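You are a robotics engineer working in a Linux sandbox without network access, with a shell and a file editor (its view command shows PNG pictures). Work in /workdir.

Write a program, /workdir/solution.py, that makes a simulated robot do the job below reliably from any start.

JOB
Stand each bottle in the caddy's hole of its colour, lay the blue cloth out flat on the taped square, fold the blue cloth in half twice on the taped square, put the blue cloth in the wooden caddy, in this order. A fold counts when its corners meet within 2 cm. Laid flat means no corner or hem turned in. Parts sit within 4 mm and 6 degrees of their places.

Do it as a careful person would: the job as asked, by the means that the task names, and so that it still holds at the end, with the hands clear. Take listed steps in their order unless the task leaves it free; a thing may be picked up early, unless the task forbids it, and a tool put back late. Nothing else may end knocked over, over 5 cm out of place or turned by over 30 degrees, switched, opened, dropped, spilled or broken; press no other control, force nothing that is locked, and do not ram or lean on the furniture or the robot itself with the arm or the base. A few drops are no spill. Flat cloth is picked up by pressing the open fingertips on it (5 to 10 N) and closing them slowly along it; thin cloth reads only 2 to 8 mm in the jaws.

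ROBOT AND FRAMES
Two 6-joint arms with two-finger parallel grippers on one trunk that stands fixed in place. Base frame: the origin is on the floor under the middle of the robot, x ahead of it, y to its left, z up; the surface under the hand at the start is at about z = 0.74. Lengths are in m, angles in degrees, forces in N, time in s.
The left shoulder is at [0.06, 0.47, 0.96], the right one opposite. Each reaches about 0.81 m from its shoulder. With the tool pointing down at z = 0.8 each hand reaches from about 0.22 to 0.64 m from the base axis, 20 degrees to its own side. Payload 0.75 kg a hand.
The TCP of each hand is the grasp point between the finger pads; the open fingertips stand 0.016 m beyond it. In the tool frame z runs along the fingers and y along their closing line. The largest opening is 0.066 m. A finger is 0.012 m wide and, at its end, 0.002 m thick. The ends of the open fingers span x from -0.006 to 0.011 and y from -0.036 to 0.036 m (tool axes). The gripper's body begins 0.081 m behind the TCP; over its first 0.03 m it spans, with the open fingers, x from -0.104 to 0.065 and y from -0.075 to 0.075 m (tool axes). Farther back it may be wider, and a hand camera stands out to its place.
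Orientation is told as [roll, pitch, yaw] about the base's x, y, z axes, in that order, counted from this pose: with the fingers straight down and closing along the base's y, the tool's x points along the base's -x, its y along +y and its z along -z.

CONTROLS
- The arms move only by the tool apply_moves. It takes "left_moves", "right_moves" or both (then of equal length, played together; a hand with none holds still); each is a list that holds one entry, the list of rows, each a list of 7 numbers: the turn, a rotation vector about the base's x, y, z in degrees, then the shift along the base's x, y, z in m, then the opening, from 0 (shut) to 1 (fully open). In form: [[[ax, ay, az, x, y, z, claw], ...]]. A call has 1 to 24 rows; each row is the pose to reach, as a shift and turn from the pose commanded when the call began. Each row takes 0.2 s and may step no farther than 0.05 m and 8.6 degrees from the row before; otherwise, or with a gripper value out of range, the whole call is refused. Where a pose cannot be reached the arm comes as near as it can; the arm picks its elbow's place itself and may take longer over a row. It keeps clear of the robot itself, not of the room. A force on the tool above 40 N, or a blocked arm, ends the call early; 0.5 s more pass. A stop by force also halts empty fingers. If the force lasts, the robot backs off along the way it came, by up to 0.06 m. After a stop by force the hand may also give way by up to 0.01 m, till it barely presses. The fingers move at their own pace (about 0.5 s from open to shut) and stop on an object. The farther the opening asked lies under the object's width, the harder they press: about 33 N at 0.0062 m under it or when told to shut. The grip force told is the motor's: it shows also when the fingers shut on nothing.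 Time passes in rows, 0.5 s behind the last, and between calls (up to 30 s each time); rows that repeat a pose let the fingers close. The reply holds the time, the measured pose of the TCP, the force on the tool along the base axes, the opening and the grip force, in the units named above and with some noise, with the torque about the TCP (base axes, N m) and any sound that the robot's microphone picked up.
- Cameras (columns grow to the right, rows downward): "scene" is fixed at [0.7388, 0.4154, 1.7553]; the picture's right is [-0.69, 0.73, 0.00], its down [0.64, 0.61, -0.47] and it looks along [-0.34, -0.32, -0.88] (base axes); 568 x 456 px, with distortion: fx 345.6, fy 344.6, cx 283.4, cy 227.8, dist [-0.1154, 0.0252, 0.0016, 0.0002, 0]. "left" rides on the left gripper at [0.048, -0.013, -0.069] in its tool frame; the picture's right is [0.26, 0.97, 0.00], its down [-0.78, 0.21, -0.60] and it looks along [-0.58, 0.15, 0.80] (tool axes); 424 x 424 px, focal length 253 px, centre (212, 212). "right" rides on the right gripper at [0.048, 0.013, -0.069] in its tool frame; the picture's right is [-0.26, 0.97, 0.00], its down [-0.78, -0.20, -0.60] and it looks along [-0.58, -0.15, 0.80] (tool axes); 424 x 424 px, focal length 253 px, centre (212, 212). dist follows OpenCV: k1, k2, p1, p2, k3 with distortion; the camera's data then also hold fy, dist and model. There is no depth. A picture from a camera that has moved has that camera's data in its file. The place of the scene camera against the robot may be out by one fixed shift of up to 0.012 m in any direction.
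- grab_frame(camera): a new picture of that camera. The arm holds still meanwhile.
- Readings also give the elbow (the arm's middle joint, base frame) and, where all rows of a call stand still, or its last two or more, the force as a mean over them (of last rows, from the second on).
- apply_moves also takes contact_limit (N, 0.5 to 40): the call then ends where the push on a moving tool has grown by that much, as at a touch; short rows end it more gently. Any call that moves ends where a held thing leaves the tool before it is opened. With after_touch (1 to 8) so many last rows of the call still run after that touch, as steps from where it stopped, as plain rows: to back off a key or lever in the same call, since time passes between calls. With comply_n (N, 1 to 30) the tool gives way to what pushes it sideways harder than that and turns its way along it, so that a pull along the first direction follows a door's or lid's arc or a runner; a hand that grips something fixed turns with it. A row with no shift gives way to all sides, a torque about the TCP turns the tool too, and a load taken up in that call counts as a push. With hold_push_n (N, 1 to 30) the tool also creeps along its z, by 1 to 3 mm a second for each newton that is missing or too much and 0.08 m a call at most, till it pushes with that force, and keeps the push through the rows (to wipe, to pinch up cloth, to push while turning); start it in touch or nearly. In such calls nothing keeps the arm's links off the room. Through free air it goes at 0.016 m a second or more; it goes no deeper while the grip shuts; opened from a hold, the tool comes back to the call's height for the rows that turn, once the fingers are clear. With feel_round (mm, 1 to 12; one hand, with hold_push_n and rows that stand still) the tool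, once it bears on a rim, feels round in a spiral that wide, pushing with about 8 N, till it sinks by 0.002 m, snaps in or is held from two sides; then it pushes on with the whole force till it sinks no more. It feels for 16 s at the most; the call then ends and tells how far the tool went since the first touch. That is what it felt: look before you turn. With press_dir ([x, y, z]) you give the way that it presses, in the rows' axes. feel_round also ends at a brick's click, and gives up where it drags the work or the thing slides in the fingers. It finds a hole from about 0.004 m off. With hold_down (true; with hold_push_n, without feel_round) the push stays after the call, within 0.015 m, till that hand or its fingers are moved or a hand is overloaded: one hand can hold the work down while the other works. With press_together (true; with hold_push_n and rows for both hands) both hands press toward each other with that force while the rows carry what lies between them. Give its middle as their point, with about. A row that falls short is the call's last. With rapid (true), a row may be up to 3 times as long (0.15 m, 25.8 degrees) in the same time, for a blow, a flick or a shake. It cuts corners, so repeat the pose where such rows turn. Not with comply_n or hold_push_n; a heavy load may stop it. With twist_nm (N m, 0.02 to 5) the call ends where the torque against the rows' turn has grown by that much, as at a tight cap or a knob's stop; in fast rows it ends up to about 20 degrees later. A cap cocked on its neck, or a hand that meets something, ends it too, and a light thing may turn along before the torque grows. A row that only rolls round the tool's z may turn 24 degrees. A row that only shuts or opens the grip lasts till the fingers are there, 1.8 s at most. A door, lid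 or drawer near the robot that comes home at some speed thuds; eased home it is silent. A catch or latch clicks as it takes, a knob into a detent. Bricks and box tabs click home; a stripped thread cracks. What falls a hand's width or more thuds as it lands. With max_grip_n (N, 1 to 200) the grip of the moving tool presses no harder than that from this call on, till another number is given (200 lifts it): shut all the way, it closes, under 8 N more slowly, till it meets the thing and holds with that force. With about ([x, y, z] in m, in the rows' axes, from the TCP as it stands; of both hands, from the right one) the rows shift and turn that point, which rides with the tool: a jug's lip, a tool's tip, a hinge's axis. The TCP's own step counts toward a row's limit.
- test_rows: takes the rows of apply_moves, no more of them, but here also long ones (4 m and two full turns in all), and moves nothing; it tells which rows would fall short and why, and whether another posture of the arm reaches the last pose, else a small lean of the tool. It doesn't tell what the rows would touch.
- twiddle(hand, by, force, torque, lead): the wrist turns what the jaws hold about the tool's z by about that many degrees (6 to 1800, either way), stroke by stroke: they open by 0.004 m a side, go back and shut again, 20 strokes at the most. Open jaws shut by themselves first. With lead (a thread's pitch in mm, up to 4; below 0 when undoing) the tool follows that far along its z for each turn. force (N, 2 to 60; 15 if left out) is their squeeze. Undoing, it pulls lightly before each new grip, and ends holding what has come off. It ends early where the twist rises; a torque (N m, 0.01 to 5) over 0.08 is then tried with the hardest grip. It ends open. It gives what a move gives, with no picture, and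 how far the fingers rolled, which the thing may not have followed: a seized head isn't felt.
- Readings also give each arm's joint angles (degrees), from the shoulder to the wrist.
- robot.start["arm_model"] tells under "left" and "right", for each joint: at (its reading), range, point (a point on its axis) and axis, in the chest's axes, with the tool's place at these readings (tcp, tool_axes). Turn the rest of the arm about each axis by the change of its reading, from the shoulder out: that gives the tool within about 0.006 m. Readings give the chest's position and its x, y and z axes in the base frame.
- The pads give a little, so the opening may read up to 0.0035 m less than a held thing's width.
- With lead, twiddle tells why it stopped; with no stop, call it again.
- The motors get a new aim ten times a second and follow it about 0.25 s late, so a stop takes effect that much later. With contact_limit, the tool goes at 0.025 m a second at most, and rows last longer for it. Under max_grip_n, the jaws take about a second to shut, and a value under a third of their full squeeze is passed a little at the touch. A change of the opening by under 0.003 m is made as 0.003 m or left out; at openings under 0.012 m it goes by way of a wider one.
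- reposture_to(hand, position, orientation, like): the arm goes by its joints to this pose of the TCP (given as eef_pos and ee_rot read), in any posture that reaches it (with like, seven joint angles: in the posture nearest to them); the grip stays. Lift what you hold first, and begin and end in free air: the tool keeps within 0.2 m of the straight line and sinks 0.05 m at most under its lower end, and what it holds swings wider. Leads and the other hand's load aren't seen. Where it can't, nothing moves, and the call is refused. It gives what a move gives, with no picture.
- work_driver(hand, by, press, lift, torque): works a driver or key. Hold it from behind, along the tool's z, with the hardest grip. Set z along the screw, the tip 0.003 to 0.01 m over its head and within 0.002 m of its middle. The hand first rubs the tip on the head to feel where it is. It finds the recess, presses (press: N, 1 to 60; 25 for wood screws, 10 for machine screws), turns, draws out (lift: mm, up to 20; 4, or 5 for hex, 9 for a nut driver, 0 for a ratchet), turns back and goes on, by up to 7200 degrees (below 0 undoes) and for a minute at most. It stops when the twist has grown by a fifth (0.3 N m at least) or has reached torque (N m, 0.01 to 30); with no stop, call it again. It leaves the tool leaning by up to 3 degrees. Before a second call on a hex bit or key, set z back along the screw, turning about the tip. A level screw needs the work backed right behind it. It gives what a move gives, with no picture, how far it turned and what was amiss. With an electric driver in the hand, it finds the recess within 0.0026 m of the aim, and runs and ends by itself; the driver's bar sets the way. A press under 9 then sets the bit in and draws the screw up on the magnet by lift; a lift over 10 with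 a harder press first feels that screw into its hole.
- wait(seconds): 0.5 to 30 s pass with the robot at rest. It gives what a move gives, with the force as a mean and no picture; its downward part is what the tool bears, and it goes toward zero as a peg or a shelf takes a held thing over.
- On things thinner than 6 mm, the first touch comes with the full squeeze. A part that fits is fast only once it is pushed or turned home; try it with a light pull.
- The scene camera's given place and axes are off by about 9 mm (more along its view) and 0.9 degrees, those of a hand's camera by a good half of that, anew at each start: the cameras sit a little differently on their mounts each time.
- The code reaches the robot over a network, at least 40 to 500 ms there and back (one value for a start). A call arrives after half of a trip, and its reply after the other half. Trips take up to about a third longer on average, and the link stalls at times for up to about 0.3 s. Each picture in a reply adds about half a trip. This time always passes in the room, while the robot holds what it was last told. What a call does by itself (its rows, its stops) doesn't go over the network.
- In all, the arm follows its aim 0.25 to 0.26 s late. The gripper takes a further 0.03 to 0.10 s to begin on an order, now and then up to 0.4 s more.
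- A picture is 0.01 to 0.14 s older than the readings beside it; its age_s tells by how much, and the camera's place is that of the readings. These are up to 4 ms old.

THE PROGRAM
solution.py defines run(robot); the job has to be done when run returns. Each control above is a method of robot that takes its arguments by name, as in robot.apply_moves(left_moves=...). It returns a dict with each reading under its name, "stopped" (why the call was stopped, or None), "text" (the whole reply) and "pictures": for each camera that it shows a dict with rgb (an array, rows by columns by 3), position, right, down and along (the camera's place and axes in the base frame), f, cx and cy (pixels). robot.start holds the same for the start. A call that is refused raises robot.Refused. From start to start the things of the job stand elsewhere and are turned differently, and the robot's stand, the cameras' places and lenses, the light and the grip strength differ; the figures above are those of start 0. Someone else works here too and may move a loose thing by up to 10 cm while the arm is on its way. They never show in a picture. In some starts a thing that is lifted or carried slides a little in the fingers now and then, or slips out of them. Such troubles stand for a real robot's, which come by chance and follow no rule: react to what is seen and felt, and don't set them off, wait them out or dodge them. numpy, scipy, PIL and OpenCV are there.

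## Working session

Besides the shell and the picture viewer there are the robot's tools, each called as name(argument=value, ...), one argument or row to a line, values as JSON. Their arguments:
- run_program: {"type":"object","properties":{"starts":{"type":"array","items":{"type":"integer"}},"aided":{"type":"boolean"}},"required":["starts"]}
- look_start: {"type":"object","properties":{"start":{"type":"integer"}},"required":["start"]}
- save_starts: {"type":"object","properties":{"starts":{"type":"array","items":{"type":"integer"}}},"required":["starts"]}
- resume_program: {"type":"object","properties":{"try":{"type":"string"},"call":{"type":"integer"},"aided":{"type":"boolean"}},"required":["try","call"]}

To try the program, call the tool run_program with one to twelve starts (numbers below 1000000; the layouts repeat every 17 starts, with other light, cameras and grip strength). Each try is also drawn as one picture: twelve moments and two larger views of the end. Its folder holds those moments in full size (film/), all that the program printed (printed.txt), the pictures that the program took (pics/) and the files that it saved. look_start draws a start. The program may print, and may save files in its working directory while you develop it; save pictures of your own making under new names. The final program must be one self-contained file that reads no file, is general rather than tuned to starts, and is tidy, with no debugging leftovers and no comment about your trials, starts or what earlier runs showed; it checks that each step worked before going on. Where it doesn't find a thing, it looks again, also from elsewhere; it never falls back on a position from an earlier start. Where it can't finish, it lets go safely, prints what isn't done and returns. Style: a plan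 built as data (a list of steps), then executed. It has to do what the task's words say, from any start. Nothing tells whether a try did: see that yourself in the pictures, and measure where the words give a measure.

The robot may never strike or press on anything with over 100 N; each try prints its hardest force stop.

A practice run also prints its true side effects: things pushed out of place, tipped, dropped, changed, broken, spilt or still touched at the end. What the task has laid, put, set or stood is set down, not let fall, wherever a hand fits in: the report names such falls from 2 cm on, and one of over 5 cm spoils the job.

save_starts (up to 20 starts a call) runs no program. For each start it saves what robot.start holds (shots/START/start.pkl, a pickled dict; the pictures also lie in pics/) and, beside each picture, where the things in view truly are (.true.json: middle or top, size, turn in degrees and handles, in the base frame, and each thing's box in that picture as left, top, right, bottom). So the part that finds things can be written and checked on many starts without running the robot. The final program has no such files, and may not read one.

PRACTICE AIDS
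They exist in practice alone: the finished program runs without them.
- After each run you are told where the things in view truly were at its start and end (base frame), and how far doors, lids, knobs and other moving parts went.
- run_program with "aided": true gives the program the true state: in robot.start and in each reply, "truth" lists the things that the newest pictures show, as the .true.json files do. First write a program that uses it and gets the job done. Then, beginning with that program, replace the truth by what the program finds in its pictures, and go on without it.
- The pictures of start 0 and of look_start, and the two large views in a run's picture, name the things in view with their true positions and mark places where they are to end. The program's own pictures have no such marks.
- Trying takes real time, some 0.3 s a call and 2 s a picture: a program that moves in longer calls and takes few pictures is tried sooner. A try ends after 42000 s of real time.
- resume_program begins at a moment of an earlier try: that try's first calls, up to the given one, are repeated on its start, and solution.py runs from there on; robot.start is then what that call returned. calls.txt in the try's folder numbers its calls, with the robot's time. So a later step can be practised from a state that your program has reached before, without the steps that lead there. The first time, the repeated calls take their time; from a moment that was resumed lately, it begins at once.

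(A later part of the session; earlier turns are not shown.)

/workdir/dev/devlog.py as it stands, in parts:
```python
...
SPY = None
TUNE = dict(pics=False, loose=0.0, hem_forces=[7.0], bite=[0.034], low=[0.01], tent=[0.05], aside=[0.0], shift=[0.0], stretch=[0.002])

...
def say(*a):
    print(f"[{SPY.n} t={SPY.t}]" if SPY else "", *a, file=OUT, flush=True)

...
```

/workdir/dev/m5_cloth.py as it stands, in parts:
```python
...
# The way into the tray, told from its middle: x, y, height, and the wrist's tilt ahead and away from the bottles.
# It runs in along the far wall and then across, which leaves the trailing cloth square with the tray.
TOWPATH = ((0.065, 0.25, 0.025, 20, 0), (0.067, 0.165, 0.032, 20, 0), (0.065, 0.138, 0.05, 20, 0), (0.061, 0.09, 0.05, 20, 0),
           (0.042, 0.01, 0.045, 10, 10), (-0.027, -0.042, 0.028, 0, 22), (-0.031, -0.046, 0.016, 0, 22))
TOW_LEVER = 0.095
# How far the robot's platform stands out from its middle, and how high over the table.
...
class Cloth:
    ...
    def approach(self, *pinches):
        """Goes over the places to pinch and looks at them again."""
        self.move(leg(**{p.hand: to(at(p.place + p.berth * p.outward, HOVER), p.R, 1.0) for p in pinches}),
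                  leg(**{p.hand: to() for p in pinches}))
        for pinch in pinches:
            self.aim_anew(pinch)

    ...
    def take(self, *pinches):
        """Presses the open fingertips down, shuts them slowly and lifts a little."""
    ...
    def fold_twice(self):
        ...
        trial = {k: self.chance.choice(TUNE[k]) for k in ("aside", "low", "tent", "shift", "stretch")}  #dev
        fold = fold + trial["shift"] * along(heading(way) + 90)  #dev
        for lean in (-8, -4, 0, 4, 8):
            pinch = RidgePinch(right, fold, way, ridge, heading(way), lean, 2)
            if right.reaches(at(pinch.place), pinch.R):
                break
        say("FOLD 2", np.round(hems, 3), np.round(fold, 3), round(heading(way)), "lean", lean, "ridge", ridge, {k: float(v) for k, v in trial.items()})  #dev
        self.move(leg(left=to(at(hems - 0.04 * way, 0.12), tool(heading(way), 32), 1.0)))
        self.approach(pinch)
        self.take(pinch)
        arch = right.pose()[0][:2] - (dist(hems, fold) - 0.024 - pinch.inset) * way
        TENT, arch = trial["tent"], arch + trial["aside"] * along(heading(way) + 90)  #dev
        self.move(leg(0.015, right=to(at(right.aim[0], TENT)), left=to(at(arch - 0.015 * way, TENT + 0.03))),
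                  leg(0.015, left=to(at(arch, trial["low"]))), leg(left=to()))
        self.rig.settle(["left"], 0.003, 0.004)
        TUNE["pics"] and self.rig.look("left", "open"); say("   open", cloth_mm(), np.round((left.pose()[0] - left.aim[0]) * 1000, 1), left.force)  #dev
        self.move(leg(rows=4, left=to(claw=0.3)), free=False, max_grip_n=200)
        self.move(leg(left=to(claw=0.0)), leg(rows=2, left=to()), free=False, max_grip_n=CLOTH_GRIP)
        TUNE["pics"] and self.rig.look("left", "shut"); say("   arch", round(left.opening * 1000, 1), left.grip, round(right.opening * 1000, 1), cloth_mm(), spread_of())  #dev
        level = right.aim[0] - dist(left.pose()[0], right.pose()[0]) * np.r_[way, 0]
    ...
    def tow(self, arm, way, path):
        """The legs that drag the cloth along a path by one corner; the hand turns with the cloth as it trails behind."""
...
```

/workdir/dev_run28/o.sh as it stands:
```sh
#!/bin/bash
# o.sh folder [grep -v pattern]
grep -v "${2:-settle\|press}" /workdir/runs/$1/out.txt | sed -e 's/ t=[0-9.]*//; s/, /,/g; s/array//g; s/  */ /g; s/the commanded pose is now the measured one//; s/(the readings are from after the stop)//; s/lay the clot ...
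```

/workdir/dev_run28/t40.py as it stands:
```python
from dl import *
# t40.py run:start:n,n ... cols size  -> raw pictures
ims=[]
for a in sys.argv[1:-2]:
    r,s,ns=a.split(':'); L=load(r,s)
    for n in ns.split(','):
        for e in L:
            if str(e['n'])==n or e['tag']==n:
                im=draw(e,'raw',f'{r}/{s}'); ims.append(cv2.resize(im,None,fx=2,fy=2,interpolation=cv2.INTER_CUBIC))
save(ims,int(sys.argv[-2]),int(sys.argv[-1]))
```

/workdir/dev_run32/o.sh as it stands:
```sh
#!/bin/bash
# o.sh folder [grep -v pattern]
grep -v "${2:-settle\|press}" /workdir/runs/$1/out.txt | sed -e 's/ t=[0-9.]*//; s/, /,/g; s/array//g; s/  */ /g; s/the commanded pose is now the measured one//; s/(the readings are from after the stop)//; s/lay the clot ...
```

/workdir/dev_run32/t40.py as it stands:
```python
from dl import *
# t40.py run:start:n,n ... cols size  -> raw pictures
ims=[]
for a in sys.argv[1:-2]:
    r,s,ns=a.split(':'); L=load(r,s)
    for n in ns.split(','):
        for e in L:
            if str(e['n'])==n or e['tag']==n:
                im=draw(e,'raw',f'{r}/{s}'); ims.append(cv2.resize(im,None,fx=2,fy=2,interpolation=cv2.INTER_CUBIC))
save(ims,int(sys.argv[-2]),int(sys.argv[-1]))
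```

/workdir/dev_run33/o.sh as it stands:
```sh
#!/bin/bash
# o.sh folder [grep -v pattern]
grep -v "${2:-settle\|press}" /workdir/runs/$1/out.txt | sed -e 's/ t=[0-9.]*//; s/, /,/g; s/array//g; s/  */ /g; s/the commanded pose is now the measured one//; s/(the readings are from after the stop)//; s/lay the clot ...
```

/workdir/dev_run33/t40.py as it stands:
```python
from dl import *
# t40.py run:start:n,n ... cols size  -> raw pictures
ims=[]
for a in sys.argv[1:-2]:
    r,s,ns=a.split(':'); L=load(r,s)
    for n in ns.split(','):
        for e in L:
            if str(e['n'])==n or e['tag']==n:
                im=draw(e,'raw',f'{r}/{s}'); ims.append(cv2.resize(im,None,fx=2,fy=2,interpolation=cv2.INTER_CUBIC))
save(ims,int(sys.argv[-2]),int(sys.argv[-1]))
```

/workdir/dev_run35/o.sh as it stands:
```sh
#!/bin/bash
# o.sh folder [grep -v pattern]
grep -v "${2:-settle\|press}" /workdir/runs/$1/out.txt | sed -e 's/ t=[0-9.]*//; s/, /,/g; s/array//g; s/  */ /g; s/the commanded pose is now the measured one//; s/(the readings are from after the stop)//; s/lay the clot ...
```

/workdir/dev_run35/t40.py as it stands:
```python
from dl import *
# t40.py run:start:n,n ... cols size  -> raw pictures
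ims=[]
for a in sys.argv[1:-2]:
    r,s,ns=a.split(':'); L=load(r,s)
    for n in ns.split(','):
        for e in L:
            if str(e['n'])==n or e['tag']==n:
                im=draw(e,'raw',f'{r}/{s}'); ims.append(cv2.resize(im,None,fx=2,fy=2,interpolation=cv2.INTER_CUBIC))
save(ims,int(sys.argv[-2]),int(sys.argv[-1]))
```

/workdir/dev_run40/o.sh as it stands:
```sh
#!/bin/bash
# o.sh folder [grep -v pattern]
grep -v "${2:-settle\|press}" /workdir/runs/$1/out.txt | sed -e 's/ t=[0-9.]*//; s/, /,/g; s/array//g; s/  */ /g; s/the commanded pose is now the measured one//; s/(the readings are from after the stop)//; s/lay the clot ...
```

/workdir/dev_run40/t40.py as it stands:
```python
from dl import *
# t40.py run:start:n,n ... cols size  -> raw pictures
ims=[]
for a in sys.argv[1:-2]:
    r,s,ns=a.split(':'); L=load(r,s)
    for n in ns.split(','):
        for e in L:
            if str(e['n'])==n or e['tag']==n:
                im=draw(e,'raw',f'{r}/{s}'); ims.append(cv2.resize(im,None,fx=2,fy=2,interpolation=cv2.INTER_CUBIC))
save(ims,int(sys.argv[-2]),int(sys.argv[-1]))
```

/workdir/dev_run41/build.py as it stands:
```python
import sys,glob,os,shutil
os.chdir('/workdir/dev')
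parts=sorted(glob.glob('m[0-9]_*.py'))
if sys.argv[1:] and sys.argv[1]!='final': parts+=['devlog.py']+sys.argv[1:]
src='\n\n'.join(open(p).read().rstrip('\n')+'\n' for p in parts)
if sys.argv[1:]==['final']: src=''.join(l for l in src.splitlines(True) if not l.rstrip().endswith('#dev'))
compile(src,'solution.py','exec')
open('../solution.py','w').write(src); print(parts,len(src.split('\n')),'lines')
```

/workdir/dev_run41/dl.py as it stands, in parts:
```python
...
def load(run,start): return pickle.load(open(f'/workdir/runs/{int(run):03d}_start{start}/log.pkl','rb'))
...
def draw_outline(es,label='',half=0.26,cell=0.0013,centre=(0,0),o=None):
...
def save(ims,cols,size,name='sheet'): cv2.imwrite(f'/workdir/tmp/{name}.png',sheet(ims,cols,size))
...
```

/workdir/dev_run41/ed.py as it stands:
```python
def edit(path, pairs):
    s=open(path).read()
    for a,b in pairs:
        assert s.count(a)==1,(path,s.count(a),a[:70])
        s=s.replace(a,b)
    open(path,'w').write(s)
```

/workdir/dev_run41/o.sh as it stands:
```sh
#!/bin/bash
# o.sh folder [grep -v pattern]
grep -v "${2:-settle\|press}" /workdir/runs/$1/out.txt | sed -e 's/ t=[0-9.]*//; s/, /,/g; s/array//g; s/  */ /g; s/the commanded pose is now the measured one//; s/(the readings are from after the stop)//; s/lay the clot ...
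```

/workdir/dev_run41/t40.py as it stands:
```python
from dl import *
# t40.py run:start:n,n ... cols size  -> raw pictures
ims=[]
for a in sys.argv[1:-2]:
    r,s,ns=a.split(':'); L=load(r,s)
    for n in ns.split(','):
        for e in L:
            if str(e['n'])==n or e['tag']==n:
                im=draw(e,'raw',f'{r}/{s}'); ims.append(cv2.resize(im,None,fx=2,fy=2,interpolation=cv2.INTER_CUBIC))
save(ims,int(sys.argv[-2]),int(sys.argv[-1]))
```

resume_program(
  try="042_start66",
  call=143,
  aided=true,
)

```text
start 66: the program ran to its end; ended at 270 s after 27 calls; force stops 0; side effects: none; picture: runs/049_start66/film.png
truly, at the start (base frame, m): white squeeze bottle middle [0.272, -0.4, 0.794], turned -113.0 degrees; violet squeeze bottle middle [0.293, -0.238, 0.794], turned -23.0 degrees; teal squeeze bottle middle [0.356, -0.541, 0.794], turned 86.0 degrees; black squeeze bottle middle [0.291, -0.303, 0.794], turned 178.0 degrees; blue cloth middle [0.6, 0.326, 0.761], its own corners [[0.62, 0.335, 0.741], [0.66, 0.24, 0.766], [0.644, 0.33, 0.785], [0.509, 0.393, 0.741]], 25% lying open; taped square top [0.432, 0.0, 0.74], turned -90.0 degrees; wooden caddy top [0.475, -0.35, 0.745], turned -90.0 degrees; wooden caddy middle [0.447, -0.35, 0.756], turned -90.0 degrees; yellow t-shirt middle [0.367, 0.338, 0.762], its own corners (two of the hem, then the upper outer ends) [[0.344, 0.389, 0.743], [0.373, 0.334, 0.742], [0.305, 0.306, 0.741], [0.482, 0.382, 0.741]], the middle of its top edge [0.402, 0.293, 0.742], 22% lying open
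truly, at the end (base frame, m): white squeeze bottle middle [0.272, -0.4, 0.794], turned -113.0 degrees; violet squeeze bottle middle [0.293, -0.238, 0.794], turned -23.0 degrees; teal squeeze bottle middle [0.356, -0.541, 0.794], turned 86.0 degrees; black squeeze bottle middle [0.291, -0.303, 0.794], turned 178.0 degrees; blue cloth middle [0.481, -0.342, 0.749], its own corners [[0.52, -0.262, 0.753], [0.526, -0.263, 0.751], [0.532, -0.27, 0.746], [0.519, -0.267, 0.755]], 28% lying open; taped square top [0.432, 0.0, 0.74], turned -90.0 degrees; wooden caddy top [0.475, -0.35, 0.745], turned -90.0 degrees; wooden caddy middle [0.447, -0.35, 0.756], turned -90.0 degrees; canvas post middle [0.342, 0.506, 0.766], turned 180.0 degrees; yellow t-shirt middle [0.367, 0.338, 0.762], its own corners (two of the hem, then the upper outer ends) [[0.344, 0.389, 0.743], [0.373, 0.334, 0.742], [0.305, 0.306, 0.741], [0.482, 0.382, 0.741]], the middle of its top edge [0.402, 0.293, 0.742], 22% lying open; canvas post middle [0.392, 0.506, 0.766], turned 180.0 degrees; steel ball middle [0.342, 0.554, 0.76], turned 180.0 degrees; canvas post middle [0.442, 0.506, 0.766], turned 180.0 degrees; steel ball middle [0.392, 0.554, 0.76], turned -180.0 degrees; steel ball middle [0.442, 0.554, 0.76], turned -180.0 degrees; canvas post middle [0.492, 0.506, 0.766], turned 180.0 degrees
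```

```bash
cd /workdir/dev; for r in 049; do grep "shut\|snap\|Trace\|Error" /workdir/runs/${r}_start66/out.txt | cut -c1-200; done; python3 t40.py 049:66:p6l,p6r,er 3 450
```

```text
[12 t=251.3]    shut right lean 0 op 3.8 grip 15.3 off [0.7 0.9 1.7] slid [-12.2  12.8] F 10.0 9.0
[15 t=252.3]    snap p0 [[-97, 60, 4], [-93, 59, 1], [-85, 61, 1], [-92, 58, 8]] [5, 12, 7, 8, 7, 10] op 3.6
[20 t=260.4]    snap p6 [[129, -197, 9], [133, -198, 8], [136, -216, 1], [127, -199, 17]] [4, 22, 8, 20, 11, 25] op 3.6
[23 t=262.7]    snap p8 [[88, -263, 12], [94, -264, 11], [100, -271, 6], [87, -268, 15]] [6, 16, 6, 10, 9, 16] op 3.6
[27 t=269.5]    snap e [[88, -262, 13], [94, -263, 11], [100, -270, 6], [87, -267, 15]] [6, 16, 5, 10, 9, 16] op 31.8
```

View /workdir/tmp/sheet.png

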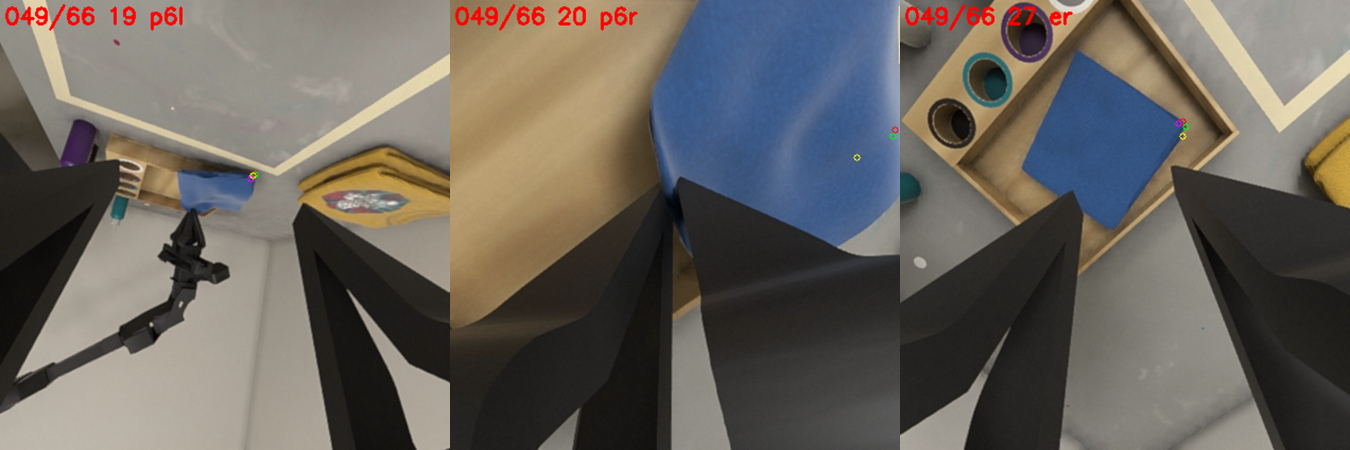

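```bash
cd /workdir/dev; python3 - <<'E'
from ed import edit
edit('m5_cloth.py',[
("""TOWPATH = ((0.065, 0.25, 0.025, 20, 0), (0.067, 0.165, 0.032, 20, 0), (0.065, 0.138, 0.05, 20, 0), (0.061, 0.09, 0.05, 20, 0),
           (0.042, 0.01, 0.045, 10, 10), (-0.027, -0.042, 0.028, 0, 22), (-0.031, -0.046, 0.016, 0, 22))
""","""TOWPATH = ((0.034, 0.277, 0.025, 15, 0), (0.068, 0.226, 0.028, 20, 0), (0.067, 0.163, 0.034, 20, 0), (0.06, 0.138, 0.055, 20, 0),
           (0.046, 0.094, 0.06, 20, 0), (0.017, 0.028, 0.052, 10, 10), (-0.02, -0.041, 0.03, 0, 22), (-0.023, -0.046, 0.016, 0, 22))
STRAIGHT = ((0.022, 0.265, 0.025, 15, 0), (0.027, 0.21, 0.028, 20, 0), (0.019, 0.163, 0.034, 20, 0), (0.015, 0.138, 0.055, 20, 0), (0.011, 0.09, 0.06, 20, 0), (0.003, 0.02, 0.052, 10, 10), (-0.007, -0.045, 0.03, 0, 22), (-0.008, -0.052, 0.016, 0, 22))  #dev
CURVED = TOWPATH  #dev
"""),
("""        self.approach(pinch)
        self.take(pinch)
        legs = self.tow(""","""        self.approach(pinch)
        self.take(pinch)
        TOWPATH = globals()[(which := self.chance.choice(TUNE["path"]))]; say("   path", which, "bite", bite)  #dev
        legs = self.tow("""),
("# It runs in along the far wall and then across, which leaves the trailing cloth square with the tray.","# It curves in from the tray's far side, which turns the trailing cloth so that it fits between the walls."),
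])
edit('devlog.py',[("bite=[0.034], low","path=['CURVED'], low")])
E
python3 build.py r12.py rq.py
./q.sh 66 034_start66 115 'TUNE.update(pics=True, loose=0.014, shift=[-0.003], aside=[0.006]); cloth.fold_twice(); snap(cloth, "e", "left")'
```

```text
['m1_core.py', 'm2_see_bottles.py', 'm3_see_cloth.py', 'm4_bottles.py', 'm5_cloth.py', 'm6_plan.py', 'devlog.py', 'r12.py', 'rq.py'] 2406 lines
```

resume_program(
  try="034_start66",
  call=115,
  aided=true,
)

```text
start 66: the program ran to its end; ended at 234 s after 25 calls; force stops 0; side effects: none; picture: runs/050_start66/film.png
truly, at the start (base frame, m): white squeeze bottle middle [0.272, -0.4, 0.794], turned -113.0 degrees; violet squeeze bottle middle [0.293, -0.238, 0.794], turned -23.0 degrees; teal squeeze bottle middle [0.356, -0.541, 0.794], turned 86.0 degrees; black squeeze bottle middle [0.291, -0.303, 0.794], turned 178.0 degrees; blue cloth middle [0.6, 0.326, 0.761], its own corners [[0.62, 0.335, 0.741], [0.66, 0.24, 0.766], [0.644, 0.33, 0.785], [0.509, 0.393, 0.741]], 25% lying open; taped square top [0.432, 0.0, 0.74], turned -90.0 degrees; wooden caddy top [0.475, -0.35, 0.745], turned -90.0 degrees; wooden caddy middle [0.447, -0.35, 0.756], turned -90.0 degrees; yellow t-shirt middle [0.367, 0.338, 0.762], its own corners (two of the hem, then the upper outer ends) [[0.344, 0.389, 0.743], [0.373, 0.334, 0.742], [0.305, 0.306, 0.741], [0.482, 0.382, 0.741]], the middle of its top edge [0.402, 0.293, 0.742], 22% lying open
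truly, at the end (base frame, m): white squeeze bottle middle [0.272, -0.4, 0.794], turned -113.0 degrees; violet squeeze bottle middle [0.293, -0.238, 0.794], turned -23.0 degrees; teal squeeze bottle middle [0.356, -0.541, 0.794], turned 86.0 degrees; black squeeze bottle middle [0.291, -0.303, 0.794], turned 178.0 degrees; blue cloth middle [0.388, 0.009, 0.744], its own corners [[0.327, 0.077, 0.746], [0.335, 0.078, 0.743], [0.336, 0.075, 0.741], [0.332, 0.075, 0.75]], 27% lying open; taped square top [0.432, 0.0, 0.74], turned -90.0 degrees; wooden caddy top [0.475, -0.35, 0.745], turned -90.0 degrees; yellow t-shirt middle [0.367, 0.338, 0.762], its own corners (two of the hem, then the upper outer ends) [[0.344, 0.389, 0.743], [0.373, 0.334, 0.742], [0.305, 0.306, 0.741], [0.482, 0.382, 0.741]], the middle of its top edge [0.402, 0.293, 0.742], 22% lying open; wooden caddy middle [0.447, -0.35, 0.756], turned -90.0 degrees; folded yellow t-shirt middle [0.755, -0.113, 0.771], turned -89.0 degrees; folded yellow t-shirt middle [0.753, -0.11, 0.75], turned -91.0 degrees; canvas post middle [0.442, 0.506, 0.766], turned 180.0 degrees; canvas post middle [0.492, 0.506, 0.766], turned 180.0 degrees; canvas post middle [0.392, 0.506, 0.766], turned 180.0 degrees
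```

```bash
cd /workdir/dev; for r in 050; do grep "shut\|snap\|Trace\|Error\|open\|arch\|hang\|set \[" /workdir/runs/${r}_start66/out.txt | cut -c1-200; done; python3 t40.py 042:66:open,shut,hang 050:66:open,shut,hang 3 450
```

```text
[0 t=189.3] JOB 02:24:23 rig, bottles, cloth = resumed(robot, "034_start66", 115) ; TUNE.update(pics=True, loose=0.014, shift=[-0.003], aside=[0.006]); cloth.fold_twice(); snap(cloth, "e", "left")
[4 t=191.7] SURVEY open 0.53 [[-162, -128, 1], [-62, 128, 1], [-60, 123, 19], [-162, -128, 4]] area 0.49 [[129, 277], -22, [8, 7, 4, 5]]
[12 t=207.5]    shut right lean -8 op 3.8 grip 15.1 off [0.6 1.9 2.2] slid [0.5 1.4] F 11.0 11.6
[16 t=211.7]    open [[-127, -131, 1], [-45, 105, 1], [-43, 100, 18], [-127, -131, 4]] [-0.   0.  -0.4] [-2.2  6.2  3.2]
[19 t=220.5]    arch 4.4 14.8 3.8 [[-135, -98, 1], [-56, 94, 1], [-55, 90, 15], [-134, -96, 4]] [208, 205, 4, 15, 205, 202]
[22 t=226.3]    hang 4.4 3.8 [[-247, 84, 51], [-243, 63, 47], [-226, 81, 57], [-254, 82, 59]] [22, 22, 11, 27, 25, 28]
[23 t=231.9]    set [[-106, 76, 5], [-95, 78, 4], [-95, 75, 1], [-102, 74, 10]] [11, 12, 7, 4, 10, 11] tilt [[-24.0, -18.0], [-24.0, 12.0]]
[25 t=234.3]    snap e [[-105, 77, 6], [-97, 78, 3], [-96, 75, 1], [-100, 75, 10]] [9, 10, 7, 4, 8, 10] op 31.6
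```

View /workdir/tmp/sheet.png

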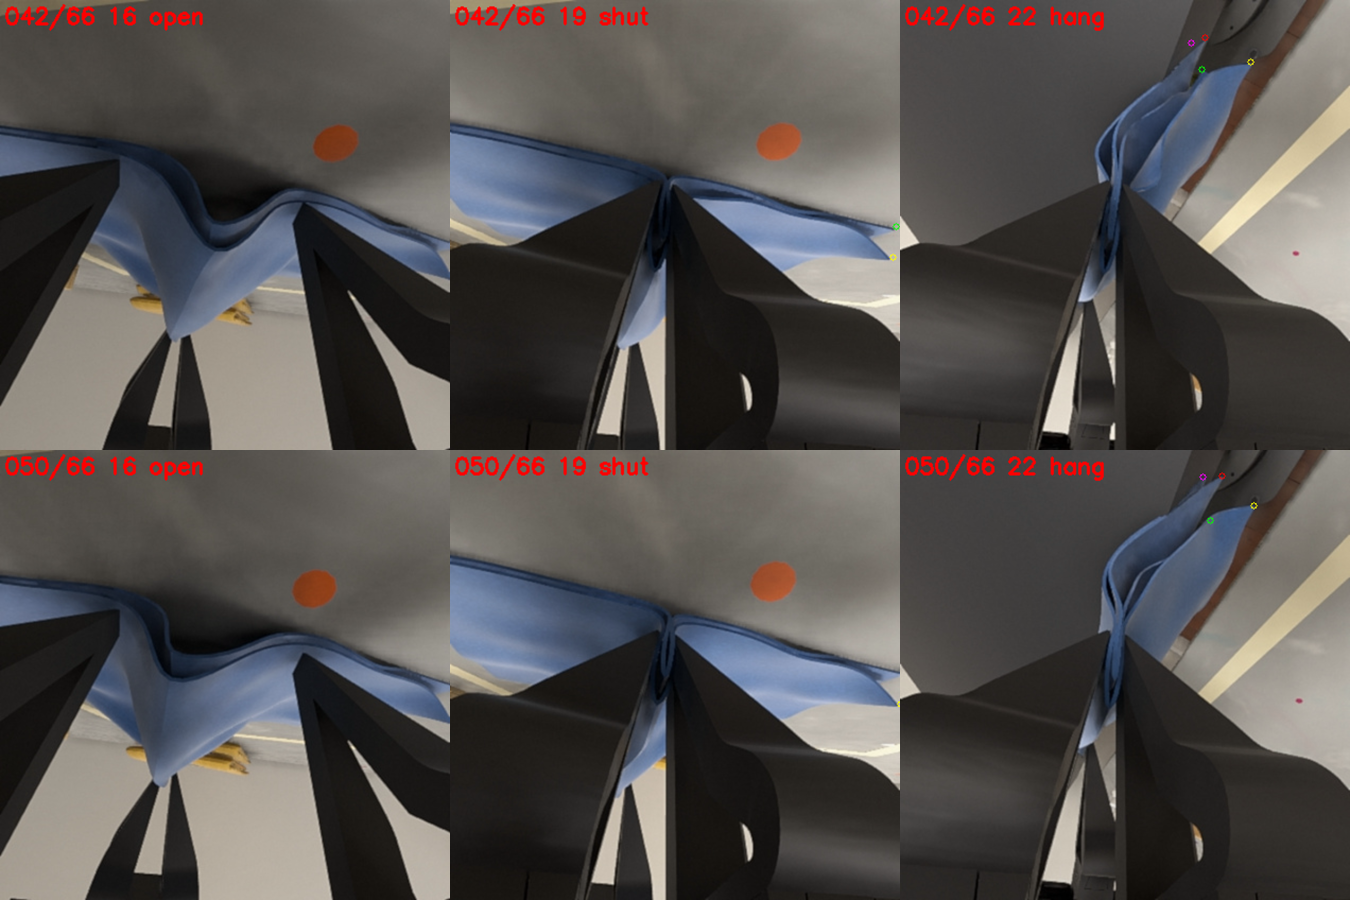

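```bash
cd /workdir/dev; cat t86.py | head -40; python3 t86.py 041 | cut -c1-700
```

```text
"""compact timeline of a run: one line per start"""
import sys,re,glob,ast
import numpy as np
from scipy.spatial.distance import pdist
run=int(sys.argv[1])
for f in sorted(glob.glob(f'/workdir/runs/{run:03d}_start*/out.txt'),key=lambda f:int(re.findall(r'start(\d+)',f)[0])):
    out=[];last=None
    for l in open(f):
        m=re.match(r'\[(\d+) t=([\d.]+)\] +(.*)',l)
        if not m: continue
        n,t,x=int(m[1]),float(m[2]),m[3]
        if x.startswith('SURVEY'):
            o=x.split()[2]; C=re.search(r'\[\[.*?\]\]',x)
            if last in('F2','F1') and C and o!='None':
                C=np.array(ast.literal_eval(C[0])); D=np.sort(pdist(C))
                out.append(f"({round(D[1])})" if last=='F1' else f"(({round(D[-1])}))")
            else: out.append(f"{float(x.split('area ')[1].split()[0])*100:.0f}")
            last=None
        elif x.startswith('END'):
            e=re.search(r'\]\] (\[.*?\])',x); out.append('END'+(str(max(ast.literal_eval(e[1]))) if e else ''))
        else:
            for k,c in (('FETCH','fe'),('OPEN UP','O'),('TRAIL','t'),('SPREAD','S'),('UNCURL','u'),('FOLD 1','F1'),('FOLD 2','F2'),('STOW','STOW'),('MISHAP','!'),('DONE stand',f'B@{t:.0f}'),('DONE lay',f'FLAT@{t:.0f}'),('AGAIN','|\n     ')):
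                if x.startswith(k): out.append(c+(f'[{n}]' if c[0]=='F' and c[1] in '12' else '')); last=c
    print(re.findall(r'start(\d+)',f)[0],' '.join(out))
88 B@171 8 fe 36 O ! 49 O t 52 S 96 FLAT@372 F1[212] (7) F2[233] ((17)) STOW END36 |
      7 fe 14 O t 82 S 97 u 97 FLAT@700 F1[391] (8) F2[413] ((45)) |
      O t 34 O t 81 S 82 S 95 u 96 FLAT@1060 F1[579] (15) F2[600] ((36)) STOW END35 |
     
89 ! B@163 6 fe 22 O t 41 O t 53 O ! 54 O t 49 S 96 FLAT@488 F1[292] (9) F2[313] ((16)) |
      O t 54 S 83 S 98 u 98 FLAT@726 F1[429] (12) F2[448] ((14)) STOW END28 |
      7 fe 17 O ! 18 O t t 47 S 52
90 ! B@320 37 fe 23 O t 87 S 86 S 65 S 83 S 82 O t 63 O t 43 O t 63 O t 37 O t 40 O t 66
91 ! B@211 10 fe 26 O t 47 O t 68 O t 46 O ! 35 O t t 60 S 77 S 95 u 96 FLAT@756 F1[401] (13) F2[422] ((24)) STOW END29 |
      6 fe 23 O ! 28 O ! 25 O t 49
92 ! B@204 5 fe 19 O t ! 44 O t 67 S 98 u 98 u 97 u 97 S 97 S 97 S 85 O t t 91 S 96 S 97 FLAT@887 F1[458] (9) F2[479] ((15)) STOW END11 |
      5 fe 22 O t t 45
93 ! B@228 8 fe 23 O ! 27 O t 68 S 97 FLAT@431 F1[213] (3) F2[234] ((10)) |
      O t t 37 O t 51 S 98 FLAT@790 F1[375] (8) F2[393] ((23)) STOW END49 |
      5 fe 25 O ! 25 O ! 26 O ! 26 O ! 26
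94 ! B@168 6 fe 25 O t 46 S 96 S 98 u 98 u 98 FLAT@428 F1[250] (7) F2[271] ((26)) |
      O t 54 S 97 FLAT@638 F1[360] (62) F2[381] ((76)) |
      O t 46 S ! 46 S 41 O t 51 O t 97 u 97 FLAT@1013 F1[561] (14) F2[579] ((15)) STOW END15 |
     
95 ! B@181 10 fe 23 O t 44 O t 61 S 96 FLAT@435 F1[250] ! 90 S 87 S 97 u 97 FLAT@572 F1[337] (8) F2[358] ((22)) |
      O t 60 S 95 FLAT@760 F1[440] (9) F2[461] ((20)) STOW END52 7 END52 |
      7 fe 24 O t 62 S ! 64 S 97 FLAT@1115 F1[639] (11) F2[660] ((100)) |
     
96 ! B@190 6 fe 20 O t t 32 O t 70 S 82 S 92 S 85 S 77 O t 53 O t 75 O t 50 O t 48 O t 50 O t 45 O t 45 O t 47
97 ! B@180 23 fe 22 O t t 47 O t 49 S 48 O t ! 26 O t ! 33 O t 59 S 98 FLAT@642 F1[393] (9) F2[414] ((19)) |
      O ! 23 O t 46 S 96 u 97 u 97 FLAT@905 F1[550] (6) F2[568] ((134)) |
      O t t ! 58
98 ! B@197 8 fe 22 O ! 22 O t 57 O ! 63 O ! 68 O t 59 S 97 FLAT@508 F1[270] (17) F2[288] ((32)) |
      O t 62 S 97 u 97 FLAT@733 F1[385] (11) F2[406] ((15)) |
      O t 49 S 51 S 46 S 45 S 45 O t 53
99 B@166 5 fe 22 O t ! 32 O t 59 S 97 u 97 S 98 FLAT@477 F1[259] (5) F2[279] ((18)) |
      O t 61 S 84 S 84 S 83 S 96 FLAT@812 F1[435] (12) F2[456] ((25)) END25 25 STOW END33 |
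      7 fe 32 O t 51
```

```bash
cd /workdir/runs; cat 041_start*/out.txt | grep MISHAP | sed 's/^\[[^]]*\] MISHAP //' | sort | uniq -c | sort -rn; cd ../dev; ./o.sh 041_start96 | grep "OPEN UP\|TRAIL\|SURVEY\|hold \|stretch" | tail -42 | cut -c1-170
```

```text
     10 lay the cloth flat on the square the fingers have not caught the cloth
      7 stand each bottle in its hole the white bottle may have been moved
      6 lay the cloth flat on the square the trailing cloth shows no tip to take
      4 lay the cloth flat on the square the cloth is not in the fingers
      2 stand each bottle in its hole the bottle has slid down in the fingers
      1 stand each bottle in its hole stopped in row 4 (right hand): the held thing left the tool; the commanded pose is now the measured one
      1 lay the cloth flat on the square the cloth's edge is not where it was
      1 lay the cloth flat on the square a pose is out of reach
      1 fold the cloth in half the cloth is not in the fingers
[473] stretch 0.348 0.344 [[4.6,-10.3,2.8],[3.8,10.6,1.7]] [0.0018,0.0019]
[474] stretch 0.36 0.355 [[4.5,-11.8,3.4],[4.7,11.6,3.7]] [0.0018,0.002]
[475] stretch 0.372 0.364 [[4.7,-14.2,3.4],[4.5,13.2,3.3]] [0.0019,0.0022]
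[480] SURVEY open 0.52 [[139,136,11],[6,-67,1],[100,-230,18],[15,-9,1]] area 0.48 [[156,358],-5,[92,22,8,99]]
[480] OPEN UP left [-0.005 0.013] 4.0
[494] hold left op 1.9 grip 15.9 corners at [180,96,272,32]
[498] hold left op 1.8 grip 16.1 corners at [172,240,213,15]
[498] TRAIL 0.251 (([-0.053,-0.022]),0.252,90,1.3)
[510] hold right op 2.5 grip 16.6 corners at [143,12,125,235]
[512] stretch 0.248 0.246 [[4.3,-9.7,3.3],[5.5,10.1,3.4]] [0.0018,0.0025]
[513] stretch 0.26 0.259 [[4.3,-11.3,2.8],[5.0,10.4,3.8]] [0.0018,0.0025]
[514] stretch 0.272 0.267 [[4.7,-12.6,3.4],[5.0,12.4,2.9]] [0.0019,0.0025]
[515] stretch 0.284 0.275 [[4.4,-16.1,2.2],[4.3,16.1,3.5]] [0.0019,0.0025]
[520] SURVEY open 0.52 [[3,81,4],[90,-169,1],[0,-111,6],[107,94,8]] area 0.5 [[153,298],-1,[59,12,13,52]]
[520] OPEN UP left [0.004 0.08 ] 1.1
[530] hold left op 1.7 grip 16.1 corners at [19,241,182,78]
[534] hold left op 1.7 grip 16.2 corners at [18,211,342,195]
[534] TRAIL 0.336 (([-0.133,-0.059]),0.334,100,1.8)
[544] hold right op 1.8 grip 15.5 corners at [338,134,7,167]
[546] stretch 0.339 0.337 [[3.2,-7.6,4.0],[3.8,8.8,3.2]] [0.0017,0.0018]
[547] stretch 0.351 0.347 [[4.7,-8.7,3.0],[4.2,8.8,2.7]] [0.0017,0.0018]
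[548] stretch 0.363 0.358 [[4.4,-9.9,4.1],[4.1,10.0,3.0]] [0.0018,0.0018]
[553] SURVEY open 0.47 [[134,191,13],[-3,-23,4],[118,-172,25],[6,16,1]] area 0.45 [[156,347],-1,[99,4,5,100]]
[553] OPEN UP left [0.136 0.184] 3.3
[568] hold left op 2.4 grip 30.9 corners at [2,214,328,174]
[572] hold left op 2.8 grip 16.8 corners at [1,233,328,138]
[572] TRAIL 0.321 (([-0.002,-0.131]),0.323,105,2.3)
[584] hold right op 1.6 grip 16.4 corners at [329,182,17,212]
[586] stretch 0.33 0.329 [[4.6,-8.9,2.6],[3.5,8.9,3.9]] [0.0028,0.0016]
[587] stretch 0.342 0.34 [[4.3,-8.5,2.8],[5.0,9.6,2.4]] [0.0028,0.0016]
[588] stretch 0.354 0.35 [[4.4,-9.3,2.9],[5.3,10.2,3.6]] [0.003,0.0016]
[589] stretch 0.366 0.359 [[3.7,-10.8,4.4],[5.5,10.6,3.3]] [0.0032,0.0016]
[594] SURVEY open 0.47 [[134,140,12],[-32,-28,7],[75,-213,8],[5,7,1]] area 0.45 [[150,360],-11,[104,9,5,94]]
[594] OPEN UP left [0.149 0.139] 16.3
[606] hold left op 1.6 grip 16.1 corners at [15,219,334,172]
[610] hold left op 1.6 grip 15.3 corners at [16,225,350,175]
[610] TRAIL 0.344 (([-0.016,-0.153]),0.347,83,2.9)
[619] hold right op 1.8 grip 17.8 corners at [348,190,9,226]
[621] stretch 0.347 0.346 [[3.9,-8.4,2.6],[4.4,8.0,3.0]] [0.0016,0.0017]
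[622] stretch 0.359 0.357 [[5.1,-8.3,4.0],[4.3,9.2,2.9]] [0.0016,0.0017]
[623] stretch 0.371 0.368 [[3.6,-8.7,2.2],[4.4,10.0,2.9]] [0.0016,0.0017]
[628] SURVEY open 0.5 [[115,204,11],[-15,-18,9],[116,-176,10],[1,18,1]] area 0.47 [[154,370],2,[109,8,3,101]]
```

```bash
cd /workdir/dev; cat t89.py; sed -n 1,60p dl.py
```

```text
from dl import *
# t89.py run start:n,... tags cols size : pictures with those tags after call n
run=sys.argv[1]; ims=[]
for a in sys.argv[2].split(','):
    s,n=a.split(':'); L=[e for e in load(run,s) if e['n']>=int(n)]
    for tag in sys.argv[3].split(','):
        e=next((e for e in L if e['tag']==tag),None)
        if e is not None: ims.append(cv2.resize(draw(e,'raw',f'{run}/{s}'),None,fx=2,fy=2,interpolation=cv2.INTER_CUBIC))
save(ims,int(sys.argv[-2]),int(sys.argv[-1]))
"""offline helpers: load logged views, make sheets"""
import pickle,sys,glob,os
os.chdir('/workdir/dev')
for _p in sorted(glob.glob('m[0-9]_*.py')): exec(compile(open(_p).read(),_p,'exec'))
from sheet import sheet
def say(*a):
    if VERBOSE: print(*a)
VERBOSE=bool(os.environ.get('V'))
np.set_printoptions(suppress=True,linewidth=200,precision=4)
def load(run,start): return pickle.load(open(f'/workdir/runs/{int(run):03d}_start{start}/log.pkl','rb'))
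def starts(run): return sorted(int(d.split('start')[-1]) for d in glob.glob(f'/workdir/runs/{int(run):03d}_start*'))
def view_of(e):
    v=View.__new__(View); v.__dict__.update(e['view']); v.rgb=cv2.imdecode(e['jpg'],1)
    v.log=np.log(cv2.GaussianBlur(v.rgb.astype(np.float32),(0,0),0.7)+4)
    v.clear=np.unpackbits(e['clear'])[:v.rgb.shape[0]*v.rgb.shape[1]].reshape(v.rgb.shape[:2]).astype(np.float32); return v
def corners(e):
    c=e['truth'].get('blue cloth'); return None if c is None else np.array(c['own_corners'])-e['origin']
def plan_image(v,half=0.26,cell=0.0013,centre=(0,0),h=0.003):
    g=np.arange(half,-half,-cell); P=at(np.stack(np.meshgrid(g+centre[0],g+centre[1],indexing='ij'),-1),h)
    return v.sample(v.rgb,P), (lambda p:(int((half+centre[1]-p[1])/cell),int((half+centre[0]-p[0])/cell)))
def draw(e,mode='raw',label='',marks=True):
    v=view_of(e); c=corners(e)
    if mode=='plan':
        im,px=plan_image(v); pts=[] if c is None else [px(v.hit(v.project(p),0.003)) for p in c]
    else:
        im=v.rgb; pts=[] if c is None else [tuple(int(x) for x in np.clip(v.project(p),-999,999)) for p in c]
    im=np.ascontiguousarray(im[...,::-1])
    if marks:
        for i,p in enumerate(pts): cv2.circle(im,p,3,[(0,0,255),(0,255,0),(0,255,255),(255,0,255)][i],1)
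    if mode=='raw' and e['cam']!='scene': im=np.ascontiguousarray(im[::-1,::-1]) if False else im
    if mode=='zoom' and c is not None:
        m=np.mean(pts,0).astype(int); r=90 if e['cam']=='scene' else 150
        im=cv2.resize(cv2.getRectSubPix(im,(2*r,2*r),(float(m[0]),float(m[1]))),(400,400),interpolation=cv2.INTER_CUBIC)
    cv2.putText(im,f"{label} {e['n']} {e['tag']}",(4,22),0,0.7,(0,0,255),2); return im
def draw_outline(es,label='',half=0.26,cell=0.0013,centre=(0,0),o=None):
    vs=[view_of(e) for e in es]; o=o or Outline(vs); im,px=plan_image(vs[0],half,cell,centre); im=np.ascontiguousarray(im[...,::-1])
    if len(vs)>1:
        im2=plan_image(vs[1],half,cell,centre)[0][...,::-1]; g=np.arange(half,-half,-cell); P=at(np.stack(np.meshgrid(g+centre[0],g+centre[1],indexing='ij'),-1))
        bad=vs[0].sample(vs[0].clear,P)<0.99; im[bad]=im2[bad]
    if o.found:
        for p,t in zip(o.points[::2],o.true_edge[::2]): cv2.circle(im,px(p),0,(255,255,255) if t else (0,0,255))
        for v in o.vertices:
            cv2.line(im,px(v.place),px(v.place+0.015*v.outward),(0,255,255),1); cv2.putText(im,f"{v.angle:.0f}/{v.unlike_corner:.1f}",px(v.place+0.03*v.outward+[0,0.03]),0,0.42,(0,255,255),1)
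    c=corners(es[0])
    if c is not None:
        for i,p in enumerate(c): cv2.circle(im,px(p),3,[(0,0,255),(0,255,0),(0,160,255),(255,0,255)][i],1)
    cv2.putText(im,f"{label} {es[0]['n']} {es[0]['tag']}",(4,18),0,0.6,(0,0,255),2); return im
def save(ims,cols,size,name='sheet'): cv2.imwrite(f'/workdir/tmp/{name}.png',sheet(ims,cols,size))
if __name__=='__main__':
    # dl.py RUN starts|all tag[:mode],tag[:mode] cols size
    run=sys.argv[1]; ss=starts(run) if sys.argv[2]=='all' else sys.argv[2].split(','); ims=[]
    for s in ss:
        L=load(run,s)
        for t in sys.argv[3].split(','):
            t,_,mode=t.partition(':'); es=[e for e in L if t=='all' or e['tag']==t or (t.endswith('*') and e['tag'].startswith(t[:-1]))]
            ims+=[draw(e,mode or 'raw',f's{s}') for e in es] or [np.zeros((9,9,3),np.uint8)]
    save(ims,int(sys.argv[4]),int(sys.argv[5]))
```

```bash
cd /workdir/dev; cat > t93.py <<'E'
from dl import *
# t93.py run:start:from:to ... cols size : survey outlines
ims=[]
for a in sys.argv[1:-2]:
    r,s,lo,hi=a.split(':'); L=load(r,s)
    for k,e in enumerate(L):
        if e['tag']=='surveyl' and int(lo)<=e['n']<=int(hi): ims.append(draw_outline([e,L[k+1]],f'{s}'))
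save(ims,int(sys.argv[-2]),int(sys.argv[-1]))
E
python3 t93.py 041:96:170:700 041:90:240:700 6 330
```

```text
(no output)
```

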